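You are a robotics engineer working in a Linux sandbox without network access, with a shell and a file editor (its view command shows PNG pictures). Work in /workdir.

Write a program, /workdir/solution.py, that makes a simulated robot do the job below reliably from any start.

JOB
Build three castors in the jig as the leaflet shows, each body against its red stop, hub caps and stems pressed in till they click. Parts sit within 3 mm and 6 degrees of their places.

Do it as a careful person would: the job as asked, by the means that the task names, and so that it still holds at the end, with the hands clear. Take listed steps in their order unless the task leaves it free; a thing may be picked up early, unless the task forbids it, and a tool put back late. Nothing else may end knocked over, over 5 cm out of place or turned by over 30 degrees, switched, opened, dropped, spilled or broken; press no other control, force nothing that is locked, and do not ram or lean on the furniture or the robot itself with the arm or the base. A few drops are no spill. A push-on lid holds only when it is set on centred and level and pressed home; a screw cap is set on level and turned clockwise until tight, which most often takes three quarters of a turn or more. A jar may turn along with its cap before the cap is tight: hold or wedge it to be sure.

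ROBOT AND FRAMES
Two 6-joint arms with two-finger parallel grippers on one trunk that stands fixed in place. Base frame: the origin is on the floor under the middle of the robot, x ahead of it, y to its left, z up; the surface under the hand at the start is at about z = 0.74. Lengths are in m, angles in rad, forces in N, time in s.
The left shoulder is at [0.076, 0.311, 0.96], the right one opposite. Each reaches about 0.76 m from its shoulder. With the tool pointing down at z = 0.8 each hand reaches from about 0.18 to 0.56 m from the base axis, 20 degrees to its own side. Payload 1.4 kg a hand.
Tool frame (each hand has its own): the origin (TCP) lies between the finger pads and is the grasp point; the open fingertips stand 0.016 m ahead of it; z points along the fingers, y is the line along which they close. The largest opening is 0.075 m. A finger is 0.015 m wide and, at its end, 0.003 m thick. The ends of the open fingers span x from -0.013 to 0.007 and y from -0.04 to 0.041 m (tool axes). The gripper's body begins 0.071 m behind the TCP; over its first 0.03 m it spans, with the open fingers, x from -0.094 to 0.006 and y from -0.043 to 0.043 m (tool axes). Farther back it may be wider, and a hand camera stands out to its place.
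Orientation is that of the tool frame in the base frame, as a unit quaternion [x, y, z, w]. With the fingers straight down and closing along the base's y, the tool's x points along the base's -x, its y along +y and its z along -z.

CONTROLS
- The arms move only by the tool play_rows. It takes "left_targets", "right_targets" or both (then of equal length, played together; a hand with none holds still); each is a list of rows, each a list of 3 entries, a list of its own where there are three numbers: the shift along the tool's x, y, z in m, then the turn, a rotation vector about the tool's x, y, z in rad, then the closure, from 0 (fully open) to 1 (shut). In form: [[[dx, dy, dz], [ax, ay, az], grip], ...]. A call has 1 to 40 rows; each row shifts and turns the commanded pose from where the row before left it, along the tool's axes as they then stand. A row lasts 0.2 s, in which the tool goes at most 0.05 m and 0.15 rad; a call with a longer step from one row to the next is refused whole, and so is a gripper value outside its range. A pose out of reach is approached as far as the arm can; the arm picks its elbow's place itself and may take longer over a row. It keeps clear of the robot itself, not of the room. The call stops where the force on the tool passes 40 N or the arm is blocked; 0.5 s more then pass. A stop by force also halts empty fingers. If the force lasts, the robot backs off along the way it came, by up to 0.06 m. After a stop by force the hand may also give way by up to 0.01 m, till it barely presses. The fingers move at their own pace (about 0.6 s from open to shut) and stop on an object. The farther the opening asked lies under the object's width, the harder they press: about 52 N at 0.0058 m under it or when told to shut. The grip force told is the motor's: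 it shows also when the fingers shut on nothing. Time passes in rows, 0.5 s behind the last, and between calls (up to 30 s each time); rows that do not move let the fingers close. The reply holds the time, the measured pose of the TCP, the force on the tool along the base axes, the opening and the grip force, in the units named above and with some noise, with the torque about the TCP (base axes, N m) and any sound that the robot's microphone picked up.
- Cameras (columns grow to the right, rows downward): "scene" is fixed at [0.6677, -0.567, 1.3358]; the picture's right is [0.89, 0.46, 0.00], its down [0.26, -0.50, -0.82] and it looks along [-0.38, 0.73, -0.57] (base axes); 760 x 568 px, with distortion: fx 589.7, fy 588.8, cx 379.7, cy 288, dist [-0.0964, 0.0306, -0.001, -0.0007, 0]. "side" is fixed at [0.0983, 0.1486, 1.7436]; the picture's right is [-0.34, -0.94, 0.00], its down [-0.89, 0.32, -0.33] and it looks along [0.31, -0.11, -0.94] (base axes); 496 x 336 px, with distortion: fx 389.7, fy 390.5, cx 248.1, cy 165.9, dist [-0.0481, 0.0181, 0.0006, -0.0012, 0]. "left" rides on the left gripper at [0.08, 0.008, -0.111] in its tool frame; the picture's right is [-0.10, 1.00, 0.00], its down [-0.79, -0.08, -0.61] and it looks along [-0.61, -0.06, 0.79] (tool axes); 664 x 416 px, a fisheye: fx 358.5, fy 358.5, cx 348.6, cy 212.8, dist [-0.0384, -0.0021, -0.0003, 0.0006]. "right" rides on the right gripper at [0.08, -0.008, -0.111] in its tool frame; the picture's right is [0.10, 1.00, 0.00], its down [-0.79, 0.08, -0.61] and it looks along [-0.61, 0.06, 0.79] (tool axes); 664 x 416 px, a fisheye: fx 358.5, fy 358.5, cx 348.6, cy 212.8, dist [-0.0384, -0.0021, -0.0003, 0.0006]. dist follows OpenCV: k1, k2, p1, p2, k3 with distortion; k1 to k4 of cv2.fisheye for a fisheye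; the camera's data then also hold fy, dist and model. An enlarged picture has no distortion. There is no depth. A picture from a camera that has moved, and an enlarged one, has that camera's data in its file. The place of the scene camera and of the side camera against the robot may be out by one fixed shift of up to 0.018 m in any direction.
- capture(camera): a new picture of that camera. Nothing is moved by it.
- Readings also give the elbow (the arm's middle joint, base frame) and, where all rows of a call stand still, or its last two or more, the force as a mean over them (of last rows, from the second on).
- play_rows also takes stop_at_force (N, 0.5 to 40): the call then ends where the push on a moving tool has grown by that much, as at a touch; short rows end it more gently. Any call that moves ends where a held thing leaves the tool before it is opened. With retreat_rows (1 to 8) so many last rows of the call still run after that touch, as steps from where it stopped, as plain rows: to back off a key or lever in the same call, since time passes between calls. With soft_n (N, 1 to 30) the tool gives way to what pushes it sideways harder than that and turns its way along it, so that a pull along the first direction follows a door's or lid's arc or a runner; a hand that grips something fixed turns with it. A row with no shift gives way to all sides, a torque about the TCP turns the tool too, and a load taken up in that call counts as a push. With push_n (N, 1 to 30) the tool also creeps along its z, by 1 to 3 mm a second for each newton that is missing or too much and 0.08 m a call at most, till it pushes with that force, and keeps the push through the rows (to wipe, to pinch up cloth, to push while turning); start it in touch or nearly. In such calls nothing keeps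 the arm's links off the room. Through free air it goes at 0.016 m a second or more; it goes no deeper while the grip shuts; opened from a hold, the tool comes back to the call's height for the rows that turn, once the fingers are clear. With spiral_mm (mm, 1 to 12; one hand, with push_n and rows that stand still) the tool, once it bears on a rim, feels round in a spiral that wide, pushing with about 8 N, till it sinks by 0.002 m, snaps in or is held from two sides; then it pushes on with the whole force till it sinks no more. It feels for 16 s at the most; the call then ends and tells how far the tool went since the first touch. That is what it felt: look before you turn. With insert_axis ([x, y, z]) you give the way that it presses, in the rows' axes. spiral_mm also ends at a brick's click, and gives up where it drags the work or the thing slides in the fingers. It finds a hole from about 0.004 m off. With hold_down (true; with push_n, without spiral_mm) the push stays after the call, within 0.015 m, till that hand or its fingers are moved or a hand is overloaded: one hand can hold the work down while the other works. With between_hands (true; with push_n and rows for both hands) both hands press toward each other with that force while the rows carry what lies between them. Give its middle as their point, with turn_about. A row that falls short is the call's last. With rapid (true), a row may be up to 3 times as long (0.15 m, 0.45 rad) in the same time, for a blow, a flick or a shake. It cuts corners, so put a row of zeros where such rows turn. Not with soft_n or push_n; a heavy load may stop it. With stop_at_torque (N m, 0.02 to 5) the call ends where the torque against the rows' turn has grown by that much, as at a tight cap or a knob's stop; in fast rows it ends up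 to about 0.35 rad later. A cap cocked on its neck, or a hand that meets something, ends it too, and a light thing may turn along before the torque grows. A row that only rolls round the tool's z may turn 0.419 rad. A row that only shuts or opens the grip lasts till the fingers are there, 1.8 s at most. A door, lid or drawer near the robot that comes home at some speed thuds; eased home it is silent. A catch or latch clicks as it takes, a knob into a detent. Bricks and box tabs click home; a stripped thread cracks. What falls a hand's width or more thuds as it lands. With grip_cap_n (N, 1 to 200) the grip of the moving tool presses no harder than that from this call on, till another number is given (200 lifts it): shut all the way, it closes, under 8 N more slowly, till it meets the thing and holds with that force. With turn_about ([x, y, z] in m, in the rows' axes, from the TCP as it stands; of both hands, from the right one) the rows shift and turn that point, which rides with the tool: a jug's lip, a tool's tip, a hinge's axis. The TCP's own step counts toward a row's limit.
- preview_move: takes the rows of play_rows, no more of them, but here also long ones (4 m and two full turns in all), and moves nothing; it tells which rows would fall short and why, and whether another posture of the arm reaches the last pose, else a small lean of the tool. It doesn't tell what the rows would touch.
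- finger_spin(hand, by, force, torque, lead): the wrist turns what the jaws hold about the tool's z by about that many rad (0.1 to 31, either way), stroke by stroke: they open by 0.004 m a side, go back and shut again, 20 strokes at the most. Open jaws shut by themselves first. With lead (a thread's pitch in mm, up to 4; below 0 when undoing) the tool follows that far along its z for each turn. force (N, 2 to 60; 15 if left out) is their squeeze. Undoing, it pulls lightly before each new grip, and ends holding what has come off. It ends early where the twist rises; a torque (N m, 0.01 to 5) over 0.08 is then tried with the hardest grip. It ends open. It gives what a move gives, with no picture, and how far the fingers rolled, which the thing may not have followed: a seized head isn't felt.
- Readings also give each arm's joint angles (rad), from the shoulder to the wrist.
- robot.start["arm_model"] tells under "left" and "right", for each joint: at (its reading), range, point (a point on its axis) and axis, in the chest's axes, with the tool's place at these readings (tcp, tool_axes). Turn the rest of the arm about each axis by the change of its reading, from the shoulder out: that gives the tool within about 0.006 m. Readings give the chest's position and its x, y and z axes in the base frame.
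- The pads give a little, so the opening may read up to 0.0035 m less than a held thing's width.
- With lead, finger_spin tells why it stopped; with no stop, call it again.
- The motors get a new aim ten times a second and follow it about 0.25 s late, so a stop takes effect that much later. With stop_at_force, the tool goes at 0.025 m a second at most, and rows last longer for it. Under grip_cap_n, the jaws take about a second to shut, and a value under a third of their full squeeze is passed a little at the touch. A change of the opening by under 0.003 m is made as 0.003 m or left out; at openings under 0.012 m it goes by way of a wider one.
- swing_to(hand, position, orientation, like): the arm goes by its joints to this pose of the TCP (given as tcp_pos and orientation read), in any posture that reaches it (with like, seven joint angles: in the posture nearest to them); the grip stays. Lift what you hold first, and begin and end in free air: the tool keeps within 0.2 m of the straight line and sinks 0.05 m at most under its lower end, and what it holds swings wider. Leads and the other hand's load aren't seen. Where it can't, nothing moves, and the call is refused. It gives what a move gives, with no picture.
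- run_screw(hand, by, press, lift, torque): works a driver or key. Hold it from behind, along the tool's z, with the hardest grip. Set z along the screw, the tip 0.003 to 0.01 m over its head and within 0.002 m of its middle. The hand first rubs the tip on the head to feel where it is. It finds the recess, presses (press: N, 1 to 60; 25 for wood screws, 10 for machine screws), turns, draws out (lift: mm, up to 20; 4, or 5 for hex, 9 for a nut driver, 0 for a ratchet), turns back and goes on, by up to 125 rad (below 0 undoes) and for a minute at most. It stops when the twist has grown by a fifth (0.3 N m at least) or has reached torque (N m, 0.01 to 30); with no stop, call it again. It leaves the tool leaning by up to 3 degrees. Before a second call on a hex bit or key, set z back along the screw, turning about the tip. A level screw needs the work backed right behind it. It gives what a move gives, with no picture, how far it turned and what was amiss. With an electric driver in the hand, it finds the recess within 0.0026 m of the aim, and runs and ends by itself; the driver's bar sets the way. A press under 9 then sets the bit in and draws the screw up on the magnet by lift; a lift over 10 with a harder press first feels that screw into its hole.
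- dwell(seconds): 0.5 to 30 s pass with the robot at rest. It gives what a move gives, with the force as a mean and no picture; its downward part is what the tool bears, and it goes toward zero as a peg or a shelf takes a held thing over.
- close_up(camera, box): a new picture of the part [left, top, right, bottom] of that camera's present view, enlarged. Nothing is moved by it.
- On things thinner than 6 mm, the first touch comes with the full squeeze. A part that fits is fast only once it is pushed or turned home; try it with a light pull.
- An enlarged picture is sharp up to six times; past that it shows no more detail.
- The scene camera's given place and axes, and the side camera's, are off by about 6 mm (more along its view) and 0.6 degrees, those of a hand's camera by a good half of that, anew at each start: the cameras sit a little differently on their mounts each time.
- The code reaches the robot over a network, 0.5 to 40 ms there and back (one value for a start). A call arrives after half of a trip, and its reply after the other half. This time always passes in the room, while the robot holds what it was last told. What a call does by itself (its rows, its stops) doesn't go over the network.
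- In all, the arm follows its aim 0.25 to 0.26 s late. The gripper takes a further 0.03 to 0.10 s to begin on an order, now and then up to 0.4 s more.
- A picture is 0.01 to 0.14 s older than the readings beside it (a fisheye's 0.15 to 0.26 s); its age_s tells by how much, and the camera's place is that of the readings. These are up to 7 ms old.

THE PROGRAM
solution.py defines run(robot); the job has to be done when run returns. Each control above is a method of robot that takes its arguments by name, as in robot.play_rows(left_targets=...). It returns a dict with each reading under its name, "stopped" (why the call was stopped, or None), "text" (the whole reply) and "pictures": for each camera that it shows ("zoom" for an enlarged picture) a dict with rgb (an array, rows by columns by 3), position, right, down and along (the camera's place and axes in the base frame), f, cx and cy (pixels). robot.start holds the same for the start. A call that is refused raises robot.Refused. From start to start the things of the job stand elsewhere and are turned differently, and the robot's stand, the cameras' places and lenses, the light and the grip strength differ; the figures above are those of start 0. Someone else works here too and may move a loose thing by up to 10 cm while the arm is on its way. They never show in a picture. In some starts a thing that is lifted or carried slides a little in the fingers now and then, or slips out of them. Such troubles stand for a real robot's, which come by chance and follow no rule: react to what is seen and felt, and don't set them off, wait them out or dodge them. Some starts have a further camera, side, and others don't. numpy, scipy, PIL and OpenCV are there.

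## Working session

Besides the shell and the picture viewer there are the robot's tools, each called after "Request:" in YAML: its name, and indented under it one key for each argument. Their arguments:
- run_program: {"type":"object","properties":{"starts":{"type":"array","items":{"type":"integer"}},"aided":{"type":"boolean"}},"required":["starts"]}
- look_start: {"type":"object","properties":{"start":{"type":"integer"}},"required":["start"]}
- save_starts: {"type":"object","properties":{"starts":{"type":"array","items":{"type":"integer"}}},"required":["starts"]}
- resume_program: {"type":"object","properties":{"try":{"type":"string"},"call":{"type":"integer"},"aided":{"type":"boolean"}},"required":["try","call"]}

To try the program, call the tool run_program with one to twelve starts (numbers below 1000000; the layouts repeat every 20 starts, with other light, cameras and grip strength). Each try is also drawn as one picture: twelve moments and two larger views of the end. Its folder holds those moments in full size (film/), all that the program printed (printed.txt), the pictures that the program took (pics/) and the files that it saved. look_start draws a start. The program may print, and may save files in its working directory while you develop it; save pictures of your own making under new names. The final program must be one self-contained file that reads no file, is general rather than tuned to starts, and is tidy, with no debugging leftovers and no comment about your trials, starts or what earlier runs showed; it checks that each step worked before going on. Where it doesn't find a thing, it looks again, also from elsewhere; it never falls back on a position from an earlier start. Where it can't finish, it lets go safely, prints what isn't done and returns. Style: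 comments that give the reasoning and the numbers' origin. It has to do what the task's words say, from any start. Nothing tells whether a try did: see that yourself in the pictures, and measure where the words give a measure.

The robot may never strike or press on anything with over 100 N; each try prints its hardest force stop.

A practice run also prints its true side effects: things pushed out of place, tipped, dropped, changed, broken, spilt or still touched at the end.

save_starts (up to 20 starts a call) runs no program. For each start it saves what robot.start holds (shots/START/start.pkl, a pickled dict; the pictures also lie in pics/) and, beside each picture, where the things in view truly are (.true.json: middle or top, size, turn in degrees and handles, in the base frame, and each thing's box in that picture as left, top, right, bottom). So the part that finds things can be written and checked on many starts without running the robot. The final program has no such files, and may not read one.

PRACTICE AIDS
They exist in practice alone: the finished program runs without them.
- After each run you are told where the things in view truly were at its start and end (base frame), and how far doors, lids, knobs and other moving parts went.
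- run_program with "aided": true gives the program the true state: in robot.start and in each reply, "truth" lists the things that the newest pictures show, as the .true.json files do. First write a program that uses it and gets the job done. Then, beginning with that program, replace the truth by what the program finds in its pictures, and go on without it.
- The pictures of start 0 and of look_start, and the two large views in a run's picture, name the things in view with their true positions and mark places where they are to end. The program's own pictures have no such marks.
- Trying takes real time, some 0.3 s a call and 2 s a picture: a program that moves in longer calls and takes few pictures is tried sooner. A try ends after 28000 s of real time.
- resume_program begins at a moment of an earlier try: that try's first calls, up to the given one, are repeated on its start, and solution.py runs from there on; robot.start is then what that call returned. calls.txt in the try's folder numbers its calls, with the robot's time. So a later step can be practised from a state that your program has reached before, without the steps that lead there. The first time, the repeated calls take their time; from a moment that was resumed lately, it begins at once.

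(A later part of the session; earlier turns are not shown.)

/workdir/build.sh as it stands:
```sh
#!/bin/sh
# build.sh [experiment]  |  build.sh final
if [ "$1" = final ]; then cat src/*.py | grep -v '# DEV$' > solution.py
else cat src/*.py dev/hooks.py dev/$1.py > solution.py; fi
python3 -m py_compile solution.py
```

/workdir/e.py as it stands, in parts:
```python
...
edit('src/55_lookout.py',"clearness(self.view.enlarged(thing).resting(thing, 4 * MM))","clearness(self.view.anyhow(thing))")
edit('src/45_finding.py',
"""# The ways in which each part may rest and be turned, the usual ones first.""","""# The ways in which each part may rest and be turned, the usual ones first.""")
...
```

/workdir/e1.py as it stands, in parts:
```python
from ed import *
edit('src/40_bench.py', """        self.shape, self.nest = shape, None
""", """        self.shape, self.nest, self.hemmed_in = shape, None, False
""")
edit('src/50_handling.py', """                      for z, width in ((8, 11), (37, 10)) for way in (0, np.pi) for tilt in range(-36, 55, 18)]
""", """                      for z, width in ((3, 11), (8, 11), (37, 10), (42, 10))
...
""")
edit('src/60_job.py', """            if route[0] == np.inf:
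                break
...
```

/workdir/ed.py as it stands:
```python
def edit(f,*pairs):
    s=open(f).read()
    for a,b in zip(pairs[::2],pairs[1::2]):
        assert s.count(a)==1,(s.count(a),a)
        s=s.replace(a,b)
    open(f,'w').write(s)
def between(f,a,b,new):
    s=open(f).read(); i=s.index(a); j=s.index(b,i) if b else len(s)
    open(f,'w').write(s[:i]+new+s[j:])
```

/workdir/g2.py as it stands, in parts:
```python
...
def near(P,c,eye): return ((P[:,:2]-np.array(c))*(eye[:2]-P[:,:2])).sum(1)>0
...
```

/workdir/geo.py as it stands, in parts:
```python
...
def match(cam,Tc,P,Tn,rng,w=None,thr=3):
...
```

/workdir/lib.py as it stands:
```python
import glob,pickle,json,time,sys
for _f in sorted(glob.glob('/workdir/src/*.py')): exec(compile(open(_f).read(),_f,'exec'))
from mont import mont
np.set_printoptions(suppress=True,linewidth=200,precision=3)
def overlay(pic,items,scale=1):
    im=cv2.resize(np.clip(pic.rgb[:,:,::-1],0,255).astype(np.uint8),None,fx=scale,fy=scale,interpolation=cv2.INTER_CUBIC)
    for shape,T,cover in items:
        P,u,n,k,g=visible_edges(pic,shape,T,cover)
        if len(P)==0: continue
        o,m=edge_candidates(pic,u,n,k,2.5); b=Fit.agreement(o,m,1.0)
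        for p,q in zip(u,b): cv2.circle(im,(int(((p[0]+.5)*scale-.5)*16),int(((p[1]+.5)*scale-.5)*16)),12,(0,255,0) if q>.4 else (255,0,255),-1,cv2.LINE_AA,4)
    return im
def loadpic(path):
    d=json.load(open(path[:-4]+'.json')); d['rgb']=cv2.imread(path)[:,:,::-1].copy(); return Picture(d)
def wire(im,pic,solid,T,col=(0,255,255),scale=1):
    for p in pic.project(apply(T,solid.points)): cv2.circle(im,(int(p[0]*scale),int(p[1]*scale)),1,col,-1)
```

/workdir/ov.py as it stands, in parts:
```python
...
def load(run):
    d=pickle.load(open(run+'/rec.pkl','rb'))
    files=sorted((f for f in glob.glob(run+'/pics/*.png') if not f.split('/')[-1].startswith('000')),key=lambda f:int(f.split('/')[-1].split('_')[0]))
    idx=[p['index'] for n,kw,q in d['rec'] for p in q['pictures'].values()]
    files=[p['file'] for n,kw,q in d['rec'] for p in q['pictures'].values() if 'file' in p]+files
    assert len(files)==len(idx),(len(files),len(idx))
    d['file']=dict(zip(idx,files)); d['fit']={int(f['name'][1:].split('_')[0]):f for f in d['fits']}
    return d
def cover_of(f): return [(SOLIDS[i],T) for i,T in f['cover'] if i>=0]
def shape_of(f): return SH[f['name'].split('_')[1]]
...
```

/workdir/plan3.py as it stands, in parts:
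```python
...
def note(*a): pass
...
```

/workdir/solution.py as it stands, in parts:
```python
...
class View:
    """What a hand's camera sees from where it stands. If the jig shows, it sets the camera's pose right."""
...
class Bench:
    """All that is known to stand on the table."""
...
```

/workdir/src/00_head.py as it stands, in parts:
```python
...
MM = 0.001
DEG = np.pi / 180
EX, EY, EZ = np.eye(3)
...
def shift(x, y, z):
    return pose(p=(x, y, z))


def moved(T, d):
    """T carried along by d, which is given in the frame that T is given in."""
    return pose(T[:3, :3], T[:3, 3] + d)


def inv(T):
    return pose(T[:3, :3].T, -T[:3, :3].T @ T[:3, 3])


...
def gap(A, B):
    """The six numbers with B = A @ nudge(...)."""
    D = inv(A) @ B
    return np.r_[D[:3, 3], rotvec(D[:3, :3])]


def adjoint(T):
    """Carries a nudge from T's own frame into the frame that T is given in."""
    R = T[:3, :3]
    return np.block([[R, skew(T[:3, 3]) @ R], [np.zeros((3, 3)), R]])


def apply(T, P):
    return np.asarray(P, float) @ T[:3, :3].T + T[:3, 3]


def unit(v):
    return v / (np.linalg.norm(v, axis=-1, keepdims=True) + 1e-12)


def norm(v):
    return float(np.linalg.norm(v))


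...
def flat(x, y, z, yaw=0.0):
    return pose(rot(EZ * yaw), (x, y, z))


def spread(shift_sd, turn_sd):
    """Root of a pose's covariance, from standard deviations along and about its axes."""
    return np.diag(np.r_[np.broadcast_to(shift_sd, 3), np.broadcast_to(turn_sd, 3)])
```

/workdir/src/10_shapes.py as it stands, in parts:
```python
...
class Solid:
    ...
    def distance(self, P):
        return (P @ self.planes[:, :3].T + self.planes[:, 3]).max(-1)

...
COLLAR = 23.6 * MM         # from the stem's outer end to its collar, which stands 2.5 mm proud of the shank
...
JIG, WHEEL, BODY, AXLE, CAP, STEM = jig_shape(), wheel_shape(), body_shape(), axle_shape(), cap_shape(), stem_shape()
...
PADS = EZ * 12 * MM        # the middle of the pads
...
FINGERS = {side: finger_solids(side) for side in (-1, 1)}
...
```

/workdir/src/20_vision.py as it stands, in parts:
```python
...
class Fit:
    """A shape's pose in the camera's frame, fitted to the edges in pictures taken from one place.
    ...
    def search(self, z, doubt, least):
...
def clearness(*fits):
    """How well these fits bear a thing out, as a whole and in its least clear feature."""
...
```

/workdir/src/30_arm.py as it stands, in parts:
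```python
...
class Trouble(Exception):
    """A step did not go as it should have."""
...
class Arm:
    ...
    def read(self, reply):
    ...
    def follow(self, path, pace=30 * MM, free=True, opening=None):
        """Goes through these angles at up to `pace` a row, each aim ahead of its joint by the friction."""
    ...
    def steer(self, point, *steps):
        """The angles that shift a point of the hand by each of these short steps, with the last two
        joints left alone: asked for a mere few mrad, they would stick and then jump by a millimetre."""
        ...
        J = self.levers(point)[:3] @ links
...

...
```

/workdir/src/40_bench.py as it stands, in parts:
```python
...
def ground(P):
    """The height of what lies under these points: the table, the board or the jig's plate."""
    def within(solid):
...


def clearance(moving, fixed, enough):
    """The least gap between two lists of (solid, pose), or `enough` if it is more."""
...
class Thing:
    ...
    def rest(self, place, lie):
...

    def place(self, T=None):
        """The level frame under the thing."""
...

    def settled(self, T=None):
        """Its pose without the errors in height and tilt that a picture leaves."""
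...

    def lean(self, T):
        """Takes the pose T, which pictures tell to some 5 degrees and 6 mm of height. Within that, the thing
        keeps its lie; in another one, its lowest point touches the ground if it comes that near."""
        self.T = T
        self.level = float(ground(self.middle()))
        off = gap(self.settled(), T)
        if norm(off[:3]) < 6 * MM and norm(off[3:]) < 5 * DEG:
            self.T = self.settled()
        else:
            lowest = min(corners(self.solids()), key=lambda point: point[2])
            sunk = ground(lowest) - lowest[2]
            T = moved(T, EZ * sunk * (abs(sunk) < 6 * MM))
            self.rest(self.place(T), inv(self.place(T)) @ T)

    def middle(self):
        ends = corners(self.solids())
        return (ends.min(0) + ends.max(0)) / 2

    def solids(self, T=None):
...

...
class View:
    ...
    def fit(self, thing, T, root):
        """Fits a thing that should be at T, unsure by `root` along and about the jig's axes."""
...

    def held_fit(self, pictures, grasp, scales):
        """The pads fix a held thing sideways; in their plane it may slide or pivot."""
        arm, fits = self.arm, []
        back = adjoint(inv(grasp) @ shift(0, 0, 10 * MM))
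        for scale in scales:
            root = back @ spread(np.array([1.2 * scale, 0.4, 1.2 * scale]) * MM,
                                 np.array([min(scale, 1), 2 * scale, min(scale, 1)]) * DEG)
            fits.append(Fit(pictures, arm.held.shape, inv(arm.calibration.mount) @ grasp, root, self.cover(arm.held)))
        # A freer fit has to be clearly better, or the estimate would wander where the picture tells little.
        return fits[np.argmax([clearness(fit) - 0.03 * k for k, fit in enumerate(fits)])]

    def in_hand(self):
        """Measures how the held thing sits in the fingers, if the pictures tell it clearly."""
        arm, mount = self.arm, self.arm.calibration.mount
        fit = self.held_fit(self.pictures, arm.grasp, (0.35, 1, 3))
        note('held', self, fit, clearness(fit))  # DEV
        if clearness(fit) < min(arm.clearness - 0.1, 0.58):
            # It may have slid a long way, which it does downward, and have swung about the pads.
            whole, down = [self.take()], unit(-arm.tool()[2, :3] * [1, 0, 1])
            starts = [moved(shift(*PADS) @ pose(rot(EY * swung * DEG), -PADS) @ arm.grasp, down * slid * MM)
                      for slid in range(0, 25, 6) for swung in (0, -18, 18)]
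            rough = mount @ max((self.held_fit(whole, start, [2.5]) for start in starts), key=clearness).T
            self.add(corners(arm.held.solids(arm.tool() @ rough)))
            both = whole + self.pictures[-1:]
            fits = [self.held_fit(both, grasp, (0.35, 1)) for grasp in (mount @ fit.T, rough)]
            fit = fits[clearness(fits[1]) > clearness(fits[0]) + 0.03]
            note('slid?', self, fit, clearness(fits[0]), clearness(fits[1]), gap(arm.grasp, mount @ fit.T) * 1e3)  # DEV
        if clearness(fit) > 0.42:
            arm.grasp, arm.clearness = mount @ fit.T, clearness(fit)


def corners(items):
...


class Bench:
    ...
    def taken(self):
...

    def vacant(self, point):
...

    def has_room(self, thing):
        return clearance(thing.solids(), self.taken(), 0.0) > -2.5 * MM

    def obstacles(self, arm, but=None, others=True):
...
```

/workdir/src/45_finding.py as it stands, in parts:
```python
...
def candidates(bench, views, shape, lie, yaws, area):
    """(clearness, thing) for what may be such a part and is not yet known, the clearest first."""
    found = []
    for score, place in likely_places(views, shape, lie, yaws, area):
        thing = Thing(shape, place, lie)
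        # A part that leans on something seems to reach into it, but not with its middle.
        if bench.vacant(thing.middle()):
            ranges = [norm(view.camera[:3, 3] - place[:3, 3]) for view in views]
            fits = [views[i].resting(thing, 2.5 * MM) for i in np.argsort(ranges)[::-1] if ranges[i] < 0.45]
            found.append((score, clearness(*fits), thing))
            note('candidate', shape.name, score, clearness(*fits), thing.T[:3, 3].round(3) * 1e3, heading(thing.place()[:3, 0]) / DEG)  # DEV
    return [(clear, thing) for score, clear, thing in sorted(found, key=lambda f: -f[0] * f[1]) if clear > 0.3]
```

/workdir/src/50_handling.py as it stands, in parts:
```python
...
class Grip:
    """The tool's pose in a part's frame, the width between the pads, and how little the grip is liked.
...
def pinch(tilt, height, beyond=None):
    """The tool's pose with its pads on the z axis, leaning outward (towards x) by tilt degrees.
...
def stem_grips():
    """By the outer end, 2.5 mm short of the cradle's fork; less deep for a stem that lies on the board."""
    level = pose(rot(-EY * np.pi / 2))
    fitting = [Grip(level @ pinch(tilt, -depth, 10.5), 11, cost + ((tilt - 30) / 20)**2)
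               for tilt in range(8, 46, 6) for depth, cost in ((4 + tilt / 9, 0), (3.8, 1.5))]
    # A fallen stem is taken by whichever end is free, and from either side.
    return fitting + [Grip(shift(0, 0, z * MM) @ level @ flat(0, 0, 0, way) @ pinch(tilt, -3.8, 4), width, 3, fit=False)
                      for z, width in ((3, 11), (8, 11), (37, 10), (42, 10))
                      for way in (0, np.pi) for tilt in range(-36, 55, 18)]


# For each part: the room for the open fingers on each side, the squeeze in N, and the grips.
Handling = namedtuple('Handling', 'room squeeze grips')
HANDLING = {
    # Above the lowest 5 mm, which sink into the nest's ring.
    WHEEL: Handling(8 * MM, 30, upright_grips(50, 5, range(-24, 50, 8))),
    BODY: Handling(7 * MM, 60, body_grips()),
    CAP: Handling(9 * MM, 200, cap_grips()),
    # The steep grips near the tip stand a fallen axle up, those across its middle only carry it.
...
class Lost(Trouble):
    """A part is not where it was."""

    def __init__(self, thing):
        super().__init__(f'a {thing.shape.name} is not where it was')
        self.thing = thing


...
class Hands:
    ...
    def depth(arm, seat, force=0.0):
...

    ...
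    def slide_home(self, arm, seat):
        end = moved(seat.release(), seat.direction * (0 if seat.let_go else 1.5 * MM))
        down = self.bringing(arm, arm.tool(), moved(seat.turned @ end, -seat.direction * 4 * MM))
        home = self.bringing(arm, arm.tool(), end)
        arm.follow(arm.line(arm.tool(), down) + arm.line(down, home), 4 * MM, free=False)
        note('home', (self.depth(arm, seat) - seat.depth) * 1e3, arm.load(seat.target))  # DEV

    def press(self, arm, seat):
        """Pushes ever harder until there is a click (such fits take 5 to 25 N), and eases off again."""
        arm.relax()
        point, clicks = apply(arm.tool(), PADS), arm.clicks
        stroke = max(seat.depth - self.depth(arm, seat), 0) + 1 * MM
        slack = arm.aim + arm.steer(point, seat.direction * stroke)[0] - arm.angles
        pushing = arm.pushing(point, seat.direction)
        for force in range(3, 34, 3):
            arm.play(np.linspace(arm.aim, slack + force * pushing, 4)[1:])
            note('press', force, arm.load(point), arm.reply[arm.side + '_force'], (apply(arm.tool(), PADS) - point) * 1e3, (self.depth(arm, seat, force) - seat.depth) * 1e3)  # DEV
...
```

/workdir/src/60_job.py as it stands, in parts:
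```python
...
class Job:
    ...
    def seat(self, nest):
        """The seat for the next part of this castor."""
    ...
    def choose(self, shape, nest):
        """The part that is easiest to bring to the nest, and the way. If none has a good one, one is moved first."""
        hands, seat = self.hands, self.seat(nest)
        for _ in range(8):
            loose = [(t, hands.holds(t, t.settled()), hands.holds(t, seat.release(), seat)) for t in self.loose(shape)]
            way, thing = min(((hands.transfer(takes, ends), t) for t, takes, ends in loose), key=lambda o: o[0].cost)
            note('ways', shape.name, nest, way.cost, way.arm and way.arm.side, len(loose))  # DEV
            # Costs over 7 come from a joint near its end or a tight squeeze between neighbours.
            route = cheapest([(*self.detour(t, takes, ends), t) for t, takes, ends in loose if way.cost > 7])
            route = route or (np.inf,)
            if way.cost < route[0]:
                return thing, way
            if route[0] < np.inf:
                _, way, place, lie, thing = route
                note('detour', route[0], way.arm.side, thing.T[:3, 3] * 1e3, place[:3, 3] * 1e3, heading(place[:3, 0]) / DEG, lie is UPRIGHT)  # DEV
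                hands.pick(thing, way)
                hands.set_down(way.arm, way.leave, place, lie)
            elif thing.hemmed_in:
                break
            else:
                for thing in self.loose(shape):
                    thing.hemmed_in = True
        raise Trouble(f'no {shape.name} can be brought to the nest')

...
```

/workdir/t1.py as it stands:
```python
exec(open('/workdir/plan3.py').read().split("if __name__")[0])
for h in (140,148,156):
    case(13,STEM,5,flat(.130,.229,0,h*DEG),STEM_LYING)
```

View /workdir/tmp/ov.png

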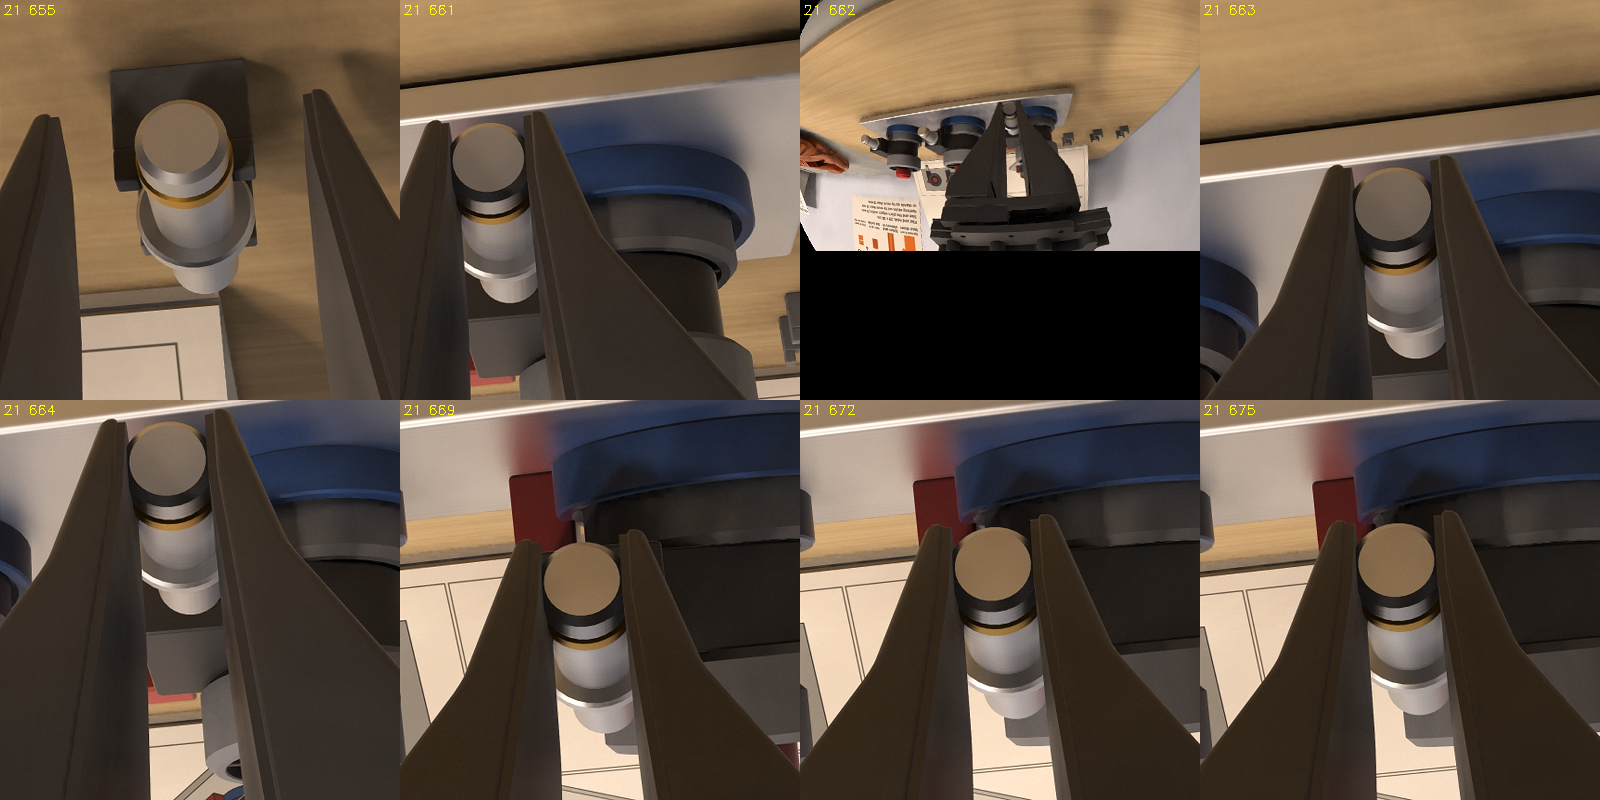

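```bash
cd /workdir; cat > t5.py <<'EOF'
import glob,re,numpy as np
np.set_printoptions(suppress=True,linewidth=200,precision=1)
rows=[];jumps=[]
for f in sorted(glob.glob('runs/0[34]*/log.txt')):
    if int(f[5:8])<34 or f[5:8] in('044',): continue
    L=open(f).read().split('\n'); last=None
    for i,l in enumerate(L):
        m=re.search(r'held o\d+_(\w+) .*moved \[(.*?)\] \[(.*?)\] ([\d.]+)',l)
        if m:
            last=m[1]; v=np.array(m[2].split(),float)
            if np.linalg.norm(v)>2.5: jumps.append((f[5:-8],l[:4],last,v,m[4]))
        m=re.match(r'\s*\d+ home (\S+) \[(.*)\]',l)
        if m and last=='stem':
            s=next((x for x in L[i:i+14] if 'sitting stem' in x),'')
            k=re.search(r'stem (\S+) \[(.*)\]',s)
            rows.append((float(m[1]),float(m[2].split()[0]),float(k[2].split()[0]) if k else np.nan,f[5:-8]))
a=np.array([r[:3] for r in rows]); print(len(a))
for j,n in enumerate(('home','load','sitting')): print(n,np.nanpercentile(a[:,j],[0,2,10,50,90,98,100]))
print(sorted(rows)[-8:])
for j in jumps: print(*j)
EOF
python3 t5.py; sed -n 105,226p src/10_shapes.py | grep -n "STEM" -B1 -A4 | tail -40
```

```text
166
home [-2.5 -2.4 -1.9 -1.  -0.3  0.   1.1]
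load [-0.8 -0.3 -0.1  0.4  1.7  2.3  3.1]
sitting [-4.5 -3.7 -3.2 -2.3 -1.  -0.6 -0. ]
[(-0.05, 1.24, -0.01, '034_start41'), (-0.02, 0.17, -3.04, '038_start97'), (0.0, -0.23, -2.11, '035_start76'), (0.0, -0.01, -1.83, '038_start97'), (0.01, -0.3, -2.49, '045_start142'), (0.06, 0.64, -0.53, '043_start110'), (0.32, 0.61, -2.55, '045_start134'), (1.06, 2.35, -0.38, '045_start121')]
034_start41 438  cap [ 0.9 -2.6  0.5] 0.61
034_start44 140  wheel [ 0.1  0.  -5.3] 0.65
034_start62 269  body [ 2.5 -0.6  0.4] 0.78
034_start66 422  cap [ 2.1 -0.3  2.8] 0.86
034_start67 222  body [ 2.4 -0.6  0.7] 0.73
035_start68 361  cap [ 5.4 -1.1  9.5] 0.30
035_start73 294  body [1.8 1.4 2.3] 0.76
036_start68  63  axle [-1.1  3.  -4.1] 0.12
036_start72  95  axle [-1.3  2.7 -3.5] 0.16
036_start72 181  wheel [ 2.6  0.3 -9.1] 0.55
036_start77 258  wheel [ 2.4  0.2 -8.3] 0.55
037_start72 612  cap [ 6.1 -1.8 -3.1] 0.62
037_start72 786  cap [ 2.9 -1.  -0.7] 0.54
037_start72 791  cap [-1.7  0.4  1.8] 0.78
037_start72 861  cap [-1.9  0.6  1.6] 0.50
037_start72 1150 cap [-8.9  5.5  2.6] 0.65
037_start72 1340 cap [0.  0.9 3.3] 0.57
037_start77 191  wheel [  1.1   0.4 -10.9] 0.53
037_start77 195  wheel [-0.9 -0.2  3.5] 0.64
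038_start81 118  axle [-2.5 -0.3 -0.7] 0.65
038_start83 142  axle [ 1.  -0.4  6.6] 0.75
039_start81 118  axle [-2.5 -0.3 -0.7] 0.65
040_start81 118  axle [-2.5 -0.3 -0.7] 0.65
042_start75 763  stem [-0.6  0.1  3.5] 0.75
043_start100 317  cap [ 2.5 -2.5  2.1] 0.75
043_start113 105  axle [ 1.4  1.  -2. ] 0.77
043_start115 302  wheel [-0.2  0.1 -3.1] 0.60
043_start115 430  cap [ 2.1 -0.3  1.9] 0.81
045_start120 319  wheel [-0.5  0.  -3.5] 0.60
045_start121 137  axle [-2.6 -0.2 -1.2] 0.67
045_start121 156  axle [2.5 0.2 0.4] 0.82
045_start121 508  cap [ 2.8 -7.2  1.7] 0.57
045_start121 513  cap [-1.8  4.9  2.7] 0.79
045_start121 669  stem [-0.7 -0.6 12.6] 0.58
045_start126 310  wheel [-0.2  0.2 -5.7] 0.62
045_start132 224  body [ 3.9 -0.9  3.5] 0.73
045_start132 380  cap [ 2.5 -0.3  4.6] 0.62
045_start137 169  wheel [-0.8 -0.  -3.8] 0.62
045_start145 455  wheel [ 0.9  0.5 -7.8] 0.50
045_start145 548  cap [ 2.3 -0.4  1.8] 0.81
045_start153 252  body [ 2.8 -0.6 -0.3] 0.80
8-NEST_FLOOR = PLATE + 2.8 * MM
9:AXLE_LENGTH, WHEEL_HEIGHT, BODY_HEIGHT, CAP_HEIGHT, STEM_LENGTH = 63.4 * MM, 17 * MM, 18 * MM, 12 * MM, 46 * MM
10:STEM_PIN = 20 * MM         # the plain end, up to the collar, goes into the body
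11-COLLAR = 23.6 * MM         # from the stem's outer end to its collar, which stands 2.5 mm proud of the shank
12-STOP_BACK = 14.5 * MM
13-SOCKET = np.array([-40, -23, 9]) * MM
14:STEM_IN_BODY = pose(rot(EY * np.pi / 2), SOCKET + EX * (STEM_PIN - STEM_LENGTH))
15-
16-
17-def jig_shape():
18-    top = PLATE / MM
--
118-
119:JIG, WHEEL, BODY, AXLE, CAP, STEM = jig_shape(), wheel_shape(), body_shape(), axle_shape(), cap_shape(), stem_shape()
120-
121-
122-# A finger's cross-sections in the tool frame: z, x of its back, y of its pad and of its outside (mm).
```

```bash
cd /workdir; cat ov.py | head -30; grep -n "def stem_shape" -A12 src/10_shapes.py; grep -n "^def spread" -A4 src/*.py; grep -n "^class Fit" -A75 src/20_vision.py; grep -n "^import\|^from" src/00_head.py
```

```text
"""ov.py run cols size fitnumber[:picindex]... -> tmp/ov.png"""
exec(open('/workdir/lib.py').read())
SOLIDS=[s for sh in (JIG,WHEEL,BODY,AXLE,CAP,STEM) for s in sh.solids]+JIG.rings+FINGERS[-1]+FINGERS[1]+PALM+JIG.walls+[SLAB]
SH={s.name:s for s in (JIG,WHEEL,BODY,AXLE,CAP,STEM,OPEN_FINGERS)}
def load(run):
    d=pickle.load(open(run+'/rec.pkl','rb'))
    files=sorted((f for f in glob.glob(run+'/pics/*.png') if not f.split('/')[-1].startswith('000')),key=lambda f:int(f.split('/')[-1].split('_')[0]))
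    idx=[p['index'] for n,kw,q in d['rec'] for p in q['pictures'].values()]
    files=[p['file'] for n,kw,q in d['rec'] for p in q['pictures'].values() if 'file' in p]+files
    assert len(files)==len(idx),(len(files),len(idx))
    d['file']=dict(zip(idx,files)); d['fit']={int(f['name'][1:].split('_')[0]):f for f in d['fits']}
    return d
def cover_of(f): return [(SOLIDS[i],T) for i,T in f['cover'] if i>=0]
def shape_of(f): return SH[f['name'].split('_')[1]]
def refit(d,k): f=d['fit'][k]; return Fit([loadpic(d['file'][i]) for i in f['pics']],shape_of(f),f['guess'],f['root'],cover_of(f))
if __name__=='__main__':
    d=load(sys.argv[1]); ims=[]; labs=[]; size=int(sys.argv[3])
    for a in sys.argv[4:]:
        raw=a.endswith('r'); a=a.rstrip('r'); k,*p=a.split(':'); f=d['fit'][int(k)]
        pic=loadpic(d['file'][f['pics'][int(p[0]) if p else -1]])
        im=overlay(pic,[] if raw else [(shape_of(f),f['T'],cover_of(f))],size/max(pic.rgb.shape[:2]))
        ims.append(im); labs.append('%s %.2f'%(f['name'],f['share']))
    mont(ims,'tmp/ov.png',int(sys.argv[2]),1,labs)
207:def stem_shape():
208-    """Origin at the end with the brass ring, z towards the plain end."""
209-    s = Shape('stem', [drum(5.5, 0.5, 24), drum(8, 23.6, 26), drum(5, 26, 45.5)])
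210-    s.circle(4.5, 0, DOWN_OUT, DOWN, (ANY, ALWAYS), (ANY, 0.3), n=20)
211-    s.circle(5.52, 1, OUT, DOWN_OUT, (ANY, ALWAYS), (ANY, 0.3), n=20)
212-    s.circle(5.55, 5.05, (1, -0.01), (1, 0.01), None, (BRASS, ALWAYS), n=24, group=1)
213-    s.circle(5.55, 8.1, (1, 0.01), (1, -0.01), None, (BRASS, ALWAYS), n=24, group=1)
214-    s.circle(8, 23.6, OUT, DOWN, (ANY, ALWAYS), (ANY, 0.3), n=32)
215-    s.circle(8, 25.7, UP, OUT, (ANY, ALWAYS), (ANY, 0.3), n=32)
216-    s.circle(4.95, 44.6, UP_OUT, OUT, (ANY, ALWAYS), None, n=20, group=2)
217-    s.circle(3.5, 46, UP, UP_OUT, (ANY, ALWAYS), None, n=20, group=2)
218-    s.limb(5.53, 2, 22, ANY, 12)
219-    s.limb(5.02, 28, 44, ANY, 10, group=2)
src/00_head.py:109:def spread(shift_sd, turn_sd):
src/00_head.py-110-    """Root of a pose's covariance, from standard deviations along and about its axes."""
src/00_head.py-111-    return np.diag(np.r_[np.broadcast_to(shift_sd, 3), np.broadcast_to(turn_sd, 3)])
src/00_head.py-112-
111:class Fit:
112-    """A shape's pose in the camera's frame, fitted to the edges in pictures taken from one place.
113-
114-    T is the pose, cov its covariance (own frame), count the number of edge samples that should
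115-    show and share the part of them that is borne out by the pictures.
116-    """
117-
118-    def __init__(self, pictures, shape, guess, root, cover=()):
119-        self.pictures, self.shape, self.guess, self.root, self.cover = pictures, shape, guess, root, cover
120-        self.T, self.cov, self.count, self.share = guess, root @ root.T, 0, 0.0
121-        self.borne, self.groups = np.zeros(0), np.zeros(0, int)
122-        z = np.zeros(root.shape[1])
123-        doubt = np.eye(len(z))
124-        for stage in range(5):
125-            found = self.search(z, doubt, 2.5)
126-            if found is None:
127-                return
128-            J, offset, merit, blur = found
129-            starts = [(z, max(blur / 4, 1.0))]
130-            if blur > 2.5:
131-                # The pose is unsure by more than the edges lie apart: set out from the best of many tries.
132-                tries = np.random.default_rng(stage).normal(size=(300, len(z))) @ doubt.T * 1.2
133-                width = max(blur / 3, 1.5)
134-                few = slice(None, None, max(1, len(J) // 150))
135-                agreed = self.agreement(offset[few] - (tries @ J[few].T)[..., None], merit[few], width).sum(1)
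136-                starts += [(z + tries[i], width) for i in np.argsort(-agreed)[:5]]
137-            results = [self.settle(J, offset + (J @ z)[:, None], merit, z0, width, max(0.6, blur / 8))
138-                       for z0, width in starts]
139-            _, new, information = max(results, key=lambda r: r[0])
140-            step = np.abs(J @ (new - z)).max()
141-            z, doubt = new, doubt * min(0.4, 1.0 / blur if step < 4 else 0.4)
142-            if blur < 2.5 and step < 0.7:
143-                break
144-        found = self.search(z, doubt * 0, 2.5)
145-        if found is not None:
146-            self.T, self.cov = guess @ nudge(root @ z), root @ np.linalg.inv(information) @ root.T
147-            # The same without the guess, for what the pictures tell by themselves.
148-            self.own_cov = root @ np.linalg.inv(information - 0.999 * np.eye(len(z))) @ root.T
149-            self.borne = self.agreement(found[1], found[2], 1.0)
150-            self.count, self.share = len(self.borne), float(self.borne.mean())
151-
152-    def __bool__(self):
153-        """Whether the thing is there: where it is not, grain and shadows bear out a third of its edges at most."""
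154-        return self.count >= 20 and self.share > 0.42
155-
156-    @staticmethod
157-    def agreement(residual, merit, width):
158-        return (merit * np.exp(-0.5 * (residual / width)**2)).max(-1)
159-
160-    def search(self, z, doubt, least):
161-        T = self.guess @ nudge(self.root @ z)
162-        parts, groups, blur = [], [], 0.0
163-        for picture in self.pictures:
164-            P, u, normal, kind, group = visible_edges(picture, self.shape, T, self.cover)
165-            if len(P) < 4:
166-                continue
167-            J = np.column_stack([((picture.project(apply(T @ nudge(e), P)) - u) * normal).sum(1)
168-                                 for e in np.eye(6) * 1e-5]) / 1e-5 @ self.root
169-            sd = np.percentile(np.linalg.norm(J @ doubt, axis=1), 80)
170-            parts.append((J, *edge_candidates(picture, u, normal, kind, min(least + 2.5 * sd, 45))))
171-            groups.append(group)
172-            blur = max(blur, min(sd, 18))
173-        if sum(map(len, groups)) < 12:
174-            return None
175-        self.groups = np.concatenate(groups)
176-        return (*[np.vstack(p) for p in zip(*parts)], blur)
177-
178-    def settle(self, J, offset, merit, z, width, final):
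179-        """Least squares in which each sample leans to its nearest good candidate, ever more narrowly."""
180-        # Neighbouring samples err alike, so all of them together count as 60 free ones at most.
181-        worth = min(1.0, 60 / len(J))
182-        for w in np.r_[np.geomspace(max(width, final), final, 6), final, final]:
183-            residual = offset - (J @ z)[:, None]
184-            lean = merit * np.exp(-0.5 * (residual / (1.5 * w))**2)
185-            lean /= lean.sum(1, keepdims=True) + 0.15
186-            scale = worth / min(w, 1.5)**2
10:import itertools
11:from collections import Counter, namedtuple
12:from contextlib import suppress
14:import cv2
15:import numpy as np
16:from scipy.spatial import ConvexHull
17:from scipy.spatial.transform import Rotation
```

```bash
cd /workdir; cat > t6.py <<'EOF'
exec(open('/workdir/ov.py').read().split("if __name__")[0])
def held(pics,shape,guess,cover,mount,tool,new,scales=(0.35,1,3)):
    grasp=mount@guess; back=adjoint(inv(grasp)@shift(0,0,10*MM)); fits=[]
    down=unit(-tool[2,:3]*[1,0,1]); axes=np.c_[np.cross(EY,down),EY,down]
    for s in scales:
        root=spread(np.array([1.2*(min(s,1) if new else s),0.4,1.2*s])*MM,np.array([min(s,1),2*s,min(s,1)])*DEG)
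        if new: root[:3]=axes@root[:3]
        fits.append(Fit(pics,shape,guess,back@root,cover))
    return fits[np.argmax([clearness(f)-0.03*k for k,f in enumerate(fits)])]
out=[]
for run in sys.argv[1:]:
    d=load(run); mounts={}
    job=Job(type('R',(),dict(start=d['start']))())
    for k,f in d['fit'].items():
        if f['what']!='held': continue
        j=np.linalg.norm(gap(f['guess'],f['T'])[:3])*1e3
        if j<1.6 and k%12: continue
        side=d['rec'][f['pics'][0]-1][1]['camera']; mount=job.arms[side=='right'].calibration.mount
        tool=f['camera']@inv(mount); pics=[loadpic(d['file'][i]) for i in f['pics']]
        r=[held(pics,shape_of(f),f['guess'],cover_of(f),mount,tool,n) for n in (0,1)]
        w=[(f['camera']@x.T)[:3,3]*1e3-(f['camera']@f['guess'])[:3,3]*1e3 for x in r]
        diff=np.linalg.norm(w[0]-w[1]); out.append(diff)
        if diff>0.8: print(run[-3:],f['pics'][-1],f['name'],'old',w[0].round(1),'%.2f'%clearness(r[0]),'new',w[1].round(1),'%.2f'%clearness(r[1]),flush=True)
print(len(out),np.percentile(out,[50,90]))
EOF
(python3 t6.py runs/045_start12* > tmp/a.txt &  python3 t6.py runs/045_start1[345]* > tmp/b.txt; wait); cat tmp/a.txt tmp/b.txt
```

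```text
121 513 o875_cap old [-5.4  0.9  2.8] 0.84 new [ 1.6 -0.8  2.2] 0.55
121 669 o1022_stem old [-0.3 -0.  -0. ] 0.50 new [ 1.9 -0.5  1.4] 0.54
121 675 o1042_stem old [ 2.7 -0.2 -0.3] 0.61 new [ 0.1 -0.   0. ] 0.58
40 [0.    0.455]
132 380 o489_cap old [ 2.6 -1.7  4.1] 0.55 new [ 2.2 -1.3  4.9] 0.79
145 455 o965_wheel old [ 0.9 -0.1 -7.8] 0.51 new [ 0.7 -0.  -7. ] 0.55
39 [0.    0.017]
```

```bash
cd /workdir; cat > e2.py <<'EOF'
from ed import *
B='src/40_bench.py'; H='src/50_handling.py'; J='src/60_job.py'
between(B,'    def lean(self, T):','    def middle(self):','''    def lean(self, T):
        """Takes the pose T, which pictures tell to some 5 degrees and 8 mm of height. Within that, the thing
        keeps its lie; in another one, its lowest point touches the ground if it comes that near."""
        self.T = T
        self.level = float(ground(self.middle()))
        lowest = min(corners(self.solids()), key=lambda point: point[2])
        afloat = lowest[2] - ground(lowest)
        if afloat < 8 * MM and norm(gap(self.settled(), T)[3:]) < 5 * DEG:
            self.T = self.settled()
        else:
            T = moved(T, -EZ * afloat * (afloat < 8 * MM))
            self.rest(self.place(T), inv(self.place(T)) @ T)

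''')
edit(B,'''    def held_fit(self, pictures, grasp, scales):
''','''    def credence(self, fit):
        """A held thing slides downward and swings about the pads. A shift in the level is more likely a mistaken
        distance, and has to be borne out the more clearly the longer it is."""
        arm = self.arm
        slid = apply(arm.calibration.mount @ fit.T @ inv(arm.grasp), PADS) - PADS
        return clearness(fit) - 0.015 * max(0, norm(arm.tool()[:2, :3] @ slid) / MM - 2)

    def held_fit(self, pictures, grasp, scales):
''','return fits[np.argmax([clearness(fit) - 0.03 * k for k, fit in enumerate(fits)])]','return fits[np.argmax([self.credence(fit) - 0.03 * k for k, fit in enumerate(fits)])]',
'for start in starts), key=clearness).T','for start in starts), key=self.credence).T',
'fit = fits[clearness(fits[1]) > clearness(fits[0]) + 0.03]','fit = fits[bool(self.credence(fits[1]) > self.credence(fits[0]) + 0.03)]',
'''        return clearance(thing.solids(), self.taken(), 0.0) > -2.5 * MM
''','''        """A part that leans on something, or into a socket, seems to reach into it, but not with its middle."""
        return self.vacant(thing.middle()) and clearance(thing.solids(), self.taken(), 0.0) > -5 * MM
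''')
edit('src/45_finding.py','''        # A part that leans on something seems to reach into it, but not with its middle.
''','')
between(H,'    # A fallen stem is taken by whichever end is free','# For each part: the room','''    # A fallen stem is taken by whichever end is free, and from either side. The pads widen upward,
    # so some of these grips close on the collar.
    others = [shift(0, 0, z * MM) @ level @ flat(0, 0, 0, way) @ pinch(tilt, -3.8, 4)
              for z in (3, 8, 37, 42) for way in (0, np.pi) for tilt in range(-36, 55, 18)]
    on_collar = [FINGERS[1][0].distance(apply(inv(tool), EZ * COLLAR) + EY * MM) < 4 * MM for tool in others]
    return fitting + [Grip(tool, 11 + 5 * wide, 3 + 2 * wide, fit=False) for tool, wide in zip(others, on_collar)]


''')
edit(H,'''    """A part is not where it was."""

    def __init__(self, thing):
        super().__init__(f'a {thing.shape.name} is not where it was')
''','''    """A part has to be looked for anew."""

    def __init__(self, thing, why='is not where it was'):
        super().__init__(f'the {thing.shape.name} {why}')
''',
'''        note('home', (self.depth(arm, seat) - seat.depth) * 1e3, arm.load(seat.target))  # DEV
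''','''        note('home', (self.depth(arm, seat) - seat.depth) * 1e3, arm.load(seat.target))  # DEV
        # Seen end-on, a stem may jut less far from the fingers than it seems, so it is pushed on until
        # its catch holds it back. Then the hand falls short by two thirds of a step.
        aim = seat.depth + 1.5 * MM
        for _ in range(4 if arm.held.shape is STEM else 0):
            if self.depth(arm, seat) < aim - 2 * MM:
                break
            aim = self.depth(arm, seat) + 4 * MM
            arm.follow(arm.steer(apply(arm.tool(), PADS), seat.direction * 4 * MM), 2 * MM, free=False)
            note('pushed on', (self.depth(arm, seat) - aim) * 1e3 + 4, arm.load(seat.target))  # DEV
''')
edit(J,"raise Trouble(f'no {shape.name} can be brought to the nest')","raise Lost(thing, 'cannot be brought to the nest')")
EOF
python3 e2.py; grep -n "def clearness" -A10 src/20_vision.py; cat > t7.py <<'EOF'
exec(open('/workdir/lib.py').read())
for g in HANDLING[STEM].grips[14:]:
    d=FINGERS[1][0].distance(apply(inv(g.tool), EZ * COLLAR) + EY * MM)
    print('%.0f:%.0f'%(g.width*1e3,d*1e3),end=' ')
EOF
python3 t7.py; python3 plan3.py stem 0 13 14; python3 t1.py
```

```text
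193:def clearness(*fits):
194-    """How well these fits bear a thing out, as a whole and in its least clear feature."""
195-    fits = [fit for fit in fits if fit.count >= 20]
196-    if not fits:
197-        return 0.0
198-    borne, groups = np.concatenate([fit.borne for fit in fits]), np.concatenate([fit.groups for fit in fits])
199-    features = [1.6 * borne[groups == g].mean() for g in set(groups) if (groups == g).sum() > 7]
200-    return float(min([borne.mean(), *features]))
201-
16:-1 16:3 11:10 11:15 11:17 11:17 11:12 11:16 11:13 11:11 11:10 11:7 16:-1 16:1 11:6 11:11 11:12 11:13 11:9 11:11 11:8 11:7 11:6 11:4 11:8 11:9 11:5 11:5 16:4 16:3 16:-1 16:-0 11:4 11:9 11:10 11:11 11:11 11:14 11:10 11:9 11:8 11:6 16:-1 16:2 11:8 11:13 11:15 11:15 0 stem [ 96. 151.] 0 [l ->[-136   22] STEM_LYING yaw-30 tilt 45/6] l1.8  8s
0 stem [-90.  80.] 4 l1.8  0s
0 stem [ 85. 100.] 155 [l ->[-127   39] STEM_LYING yaw60 tilt 12/12] l2.4  7s
13 stem [ 96. 151.] 0 [l ->[-127   31] STEM_LYING yaw-60 tilt 45/6] l2.5  7s
13 stem [-90.  80.] -122 l4.0  0s
13 stem [ 85. 100.] 154 [l ->[-103   31] STEM_LYING yaw-120 tilt 12/12] l3.0  7s
14 stem [ 96. 151.] 0 [l ->[-145   34] STEM_LYING yaw-90 tilt 46/6] l2.2  9s
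14 stem [-90.  80.] -65 l3.2  0s
14 stem [ 85. 100.] -26 l2.2  0s
13 stem [130. 229.] 140 [l ->[-127  -11] STEM_LYING yaw60 tilt 30/30] l3.2  7s
13 stem [130. 229.] 148 [l ->[-103   31] STEM_LYING yaw-120 tilt 12/12] l3.0  7s
13 stem [130. 229.] 156 [l ->[-103   31] STEM_LYING yaw-120 tilt 12/12] l3.0  7s
```

```bash
cd /workdir; ./build.sh x0; cat >> solution.py <<'EOF'
RESUME=('/workdir/runs/045_start121',684)
View.credence=lambda self,fit: clearness(fit)
def _room(self, thing): return clearance(thing.solids(), self.taken(), 0.0) > -2.5 * MM
Bench.has_room=_room
EOF
```

```text
(no output)
```

Request:
resume_program:
  try: "045_start121"
  call: 684

```text
start 121: the program ran to its end; ended at 1384 s after 98 calls; force stops 0; side effects: none; picture: runs/046_start121/film.png
truly, at the start (base frame, m): castor axle middle [0.319, 0.018, 0.78], turned 30.0 degrees; castor wheel middle [0.35, 0.415, 0.757], turned -90.0 degrees; castor wheel middle [0.331, 0.26, 0.757], turned -40.0 degrees; castor body middle [0.36, -0.062, 0.758], turned -90.0 degrees; castor axle middle [0.323, -0.185, 0.772], turned 119.0 degrees; castor wheel middle [0.43, 0.415, 0.757], turned -90.0 degrees; castor wheel middle [0.43, 0.335, 0.757], turned -90.0 degrees; castor body middle [0.45, -0.062, 0.758], turned -90.0 degrees; castor axle middle [0.547, -0.214, 0.747], turned -178.0 degrees; castor wheel middle [0.522, 0.445, 0.757], turned -118.0 degrees; castor wheel middle [0.51, 0.335, 0.757], turned -90.0 degrees; castor body middle [0.54, -0.062, 0.758], turned -90.0 degrees; hub cap middle [0.6, 0.19, 0.755], turned -90.0 degrees; castor stem middle [0.592, 0.406, 0.766], turned -90.0 degrees; hub cap middle [0.6, 0.13, 0.755], turned -90.0 degrees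; castor stem middle [0.592, 0.351, 0.766], turned -90.0 degrees
truly, at the end (base frame, m): castor axle middle [0.47, 0.055, 0.79], turned 57.0 degrees; castor wheel middle [0.47, 0.235, 0.77], turned -175.0 degrees; castor wheel middle [0.47, 0.145, 0.805], turned -53.0 degrees; castor body middle [0.46, 0.048, 0.788], turned -91.0 degrees; castor axle middle [0.47, 0.145, 0.79], turned 152.0 degrees; castor wheel middle [0.469, 0.055, 0.77], turned -149.0 degrees; castor wheel middle [0.469, 0.145, 0.77], turned -162.0 degrees; castor body middle [0.46, 0.138, 0.788], turned -90.0 degrees; castor axle middle [0.47, 0.235, 0.79], turned -88.0 degrees; castor wheel middle [0.471, 0.235, 0.805], turned -144.0 degrees; castor wheel middle [0.47, 0.055, 0.805], turned -116.0 degrees; castor body middle [0.46, 0.228, 0.788], turned -91.0 degrees; hub cap middle [0.47, 0.055, 0.821], turned -66.0 degrees; castor stem middle [0.426, 0.032, 0.788], turned -91.0 degrees; hub cap middle [0.47, 0.145, 0.821], turned -55.0 degrees; castor stem middle [0.427, 0.213, 0.788], turned 89.0 degrees
```

```bash
cd /workdir; R=$(ls -d runs/*_start121 | tail -1); awk '$1>=684' $R/log.txt | grep -v "jig o\|landed\| fit o" | cut -c1-130 | head -30; ./build.sh x0; echo "RESUME=('/workdir/runs/045_start123',68)" >> solution.py
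```

```text
684    held o1072_stem n 68 share 0.71 moved [ 0.02 -0.05 -0.2 ] [-0.21 -0.14 -0.02] 0.71
684 line up ahead 3.98 miss [ 0.02  0.4  -0.89] askew 0.88
685 tried [ 0.  0. -0.] 0 7.20 [ 3.96 -0.05 -3.59]
686 home 0.96 [ 1.84 -0.08 -2.3 ]
687 pushed on 5.40 [ 1.52  0.21 -1.77]
688 pushed on 6.43 [ 2.62  0.13 -2.82]
689 pushed on 0.20 [ 4.96  0.08 -5.42]
695 sitting stem 0.01 [1.8  3.35 1.4 ] 0.25 -0.01
695 sitting stem 0.00 [-8.19  3.19  0.28] 2.99 -0.01
695 sitting stem 0.05 [-11.74   3.04  -0.34] 2.27 -0.01
698 sitting stem 0.00 [ 3.94  6.44 -0.15] 6.52 -0.02
698 sitting stem 0.00 [-6.56  6.46 -0.89] 6.45 -0.02
698 sitting stem 0.00 [-7.25  7.27  0.19] 8.97 -0.03
701 sitting stem 0.00 [ 0.85 -2.08  1.21] 3.46 0.01
701 sitting stem 0.18 [-7.    1.8  -1.47] 0.92 -0.01
701 sitting stem 0.17 [-7.66  1.67 -0.91] 1.58 -0.00
701 TROUBLE Lost('the stem is not where it was')
705 candidate stem 0.26 0.17 [-78.  68.  17.] 1.72
705 candidate stem 0.25 0.27 [-116.   73.   17.] 1.07
705 candidate stem 0.46 0.67 [-64.  66.   5.] 176.83
705 candidate stem 0.31 0.39 [-55. -40.  16.] 60.00
705 candidate stem 0.28 0.22 [-77.  68.  15.] -4.54
705 candidate stem 0.27 0.55 [38. 88. 16.] 90.80
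705 candidate stem 0.26 0.03 [38. 20. 16.] 91.74
705 candidate stem 0.24 0.09 [ 34. -86.  16.] 90.00
705 candidate stem 0.23 0.09 [ 46. 128.  16.] 174.00
705 candidate stem 0.22 0.01 [-43.  25.  16.] -90.00
705 candidate stem 0.22 0.01 [-46.  86.  16.] 96.00
705 candidate stem 0.22 0.39 [ 35. -21.  16.] -87.89
706 confirm stem 0.64 [-63.  67.   6.]
```

Request:
resume_program:
  try: "045_start123"
  call: 68

```text
start 123: the program ran to its end; ended at 1375 s after 674 calls; force stops 0; side effects: none; picture: runs/047_start123/film.png
truly, at the start (base frame, m): castor axle middle [0.494, -0.148, 0.747], turned -5.0 degrees; castor wheel middle [0.279, 0.486, 0.757], turned -90.0 degrees; castor wheel middle [0.255, 0.326, 0.757], turned -40.0 degrees; castor body middle [0.289, 0.009, 0.758], turned -90.0 degrees; castor axle middle [0.255, -0.083, 0.78], turned 114.0 degrees; castor wheel middle [0.359, 0.486, 0.757], turned -90.0 degrees; castor wheel middle [0.359, 0.406, 0.757], turned -90.0 degrees; castor body middle [0.379, 0.009, 0.758], turned -90.0 degrees; castor axle middle [0.514, -0.074, 0.78], turned -128.0 degrees; castor wheel middle [0.581, 0.515, 0.757], turned -41.0 degrees; castor wheel middle [0.439, 0.406, 0.757], turned -90.0 degrees; castor body middle [0.469, 0.009, 0.758], turned -90.0 degrees; hub cap middle [0.529, 0.261, 0.755], turned -90.0 degrees; castor stem middle [0.521, 0.476, 0.766], turned -90.0 degrees; hub cap middle [0.529, 0.201, 0.755], turned -90.0 degrees; castor stem middle [0.521, 0.421, 0.766], turned -90.0 degrees
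truly, at the end (base frame, m): castor wheel middle [0.399, 0.306, 0.77], turned 173.0 degrees; castor wheel middle [0.399, 0.216, 0.805], turned -112.0 degrees; castor body middle [0.39, 0.299, 0.788], turned -91.0 degrees; castor axle middle [0.399, 0.126, 0.79], turned 150.0 degrees; castor wheel middle [0.399, 0.126, 0.77], turned 172.0 degrees; castor wheel middle [0.399, 0.216, 0.77], turned -161.0 degrees; castor body middle [0.389, 0.119, 0.788], turned -89.0 degrees; castor wheel middle [0.4, 0.305, 0.805], turned -65.0 degrees; castor wheel middle [0.399, 0.126, 0.805], turned -125.0 degrees; castor body middle [0.389, 0.209, 0.788], turned -90.0 degrees; hub cap middle [0.399, 0.126, 0.821], turned -113.0 degrees; castor stem middle [0.356, 0.284, 0.788], turned -91.0 degrees; hub cap middle [0.399, 0.216, 0.821], turned -89.0 degrees; castor stem middle [0.356, 0.193, 0.788], turned -90.0 degrees; hub cap middle [0.4, 0.306, 0.821], turned -78.0 degrees; castor stem middle [0.356, 0.103, 0.788], turned -89.0 degrees
```

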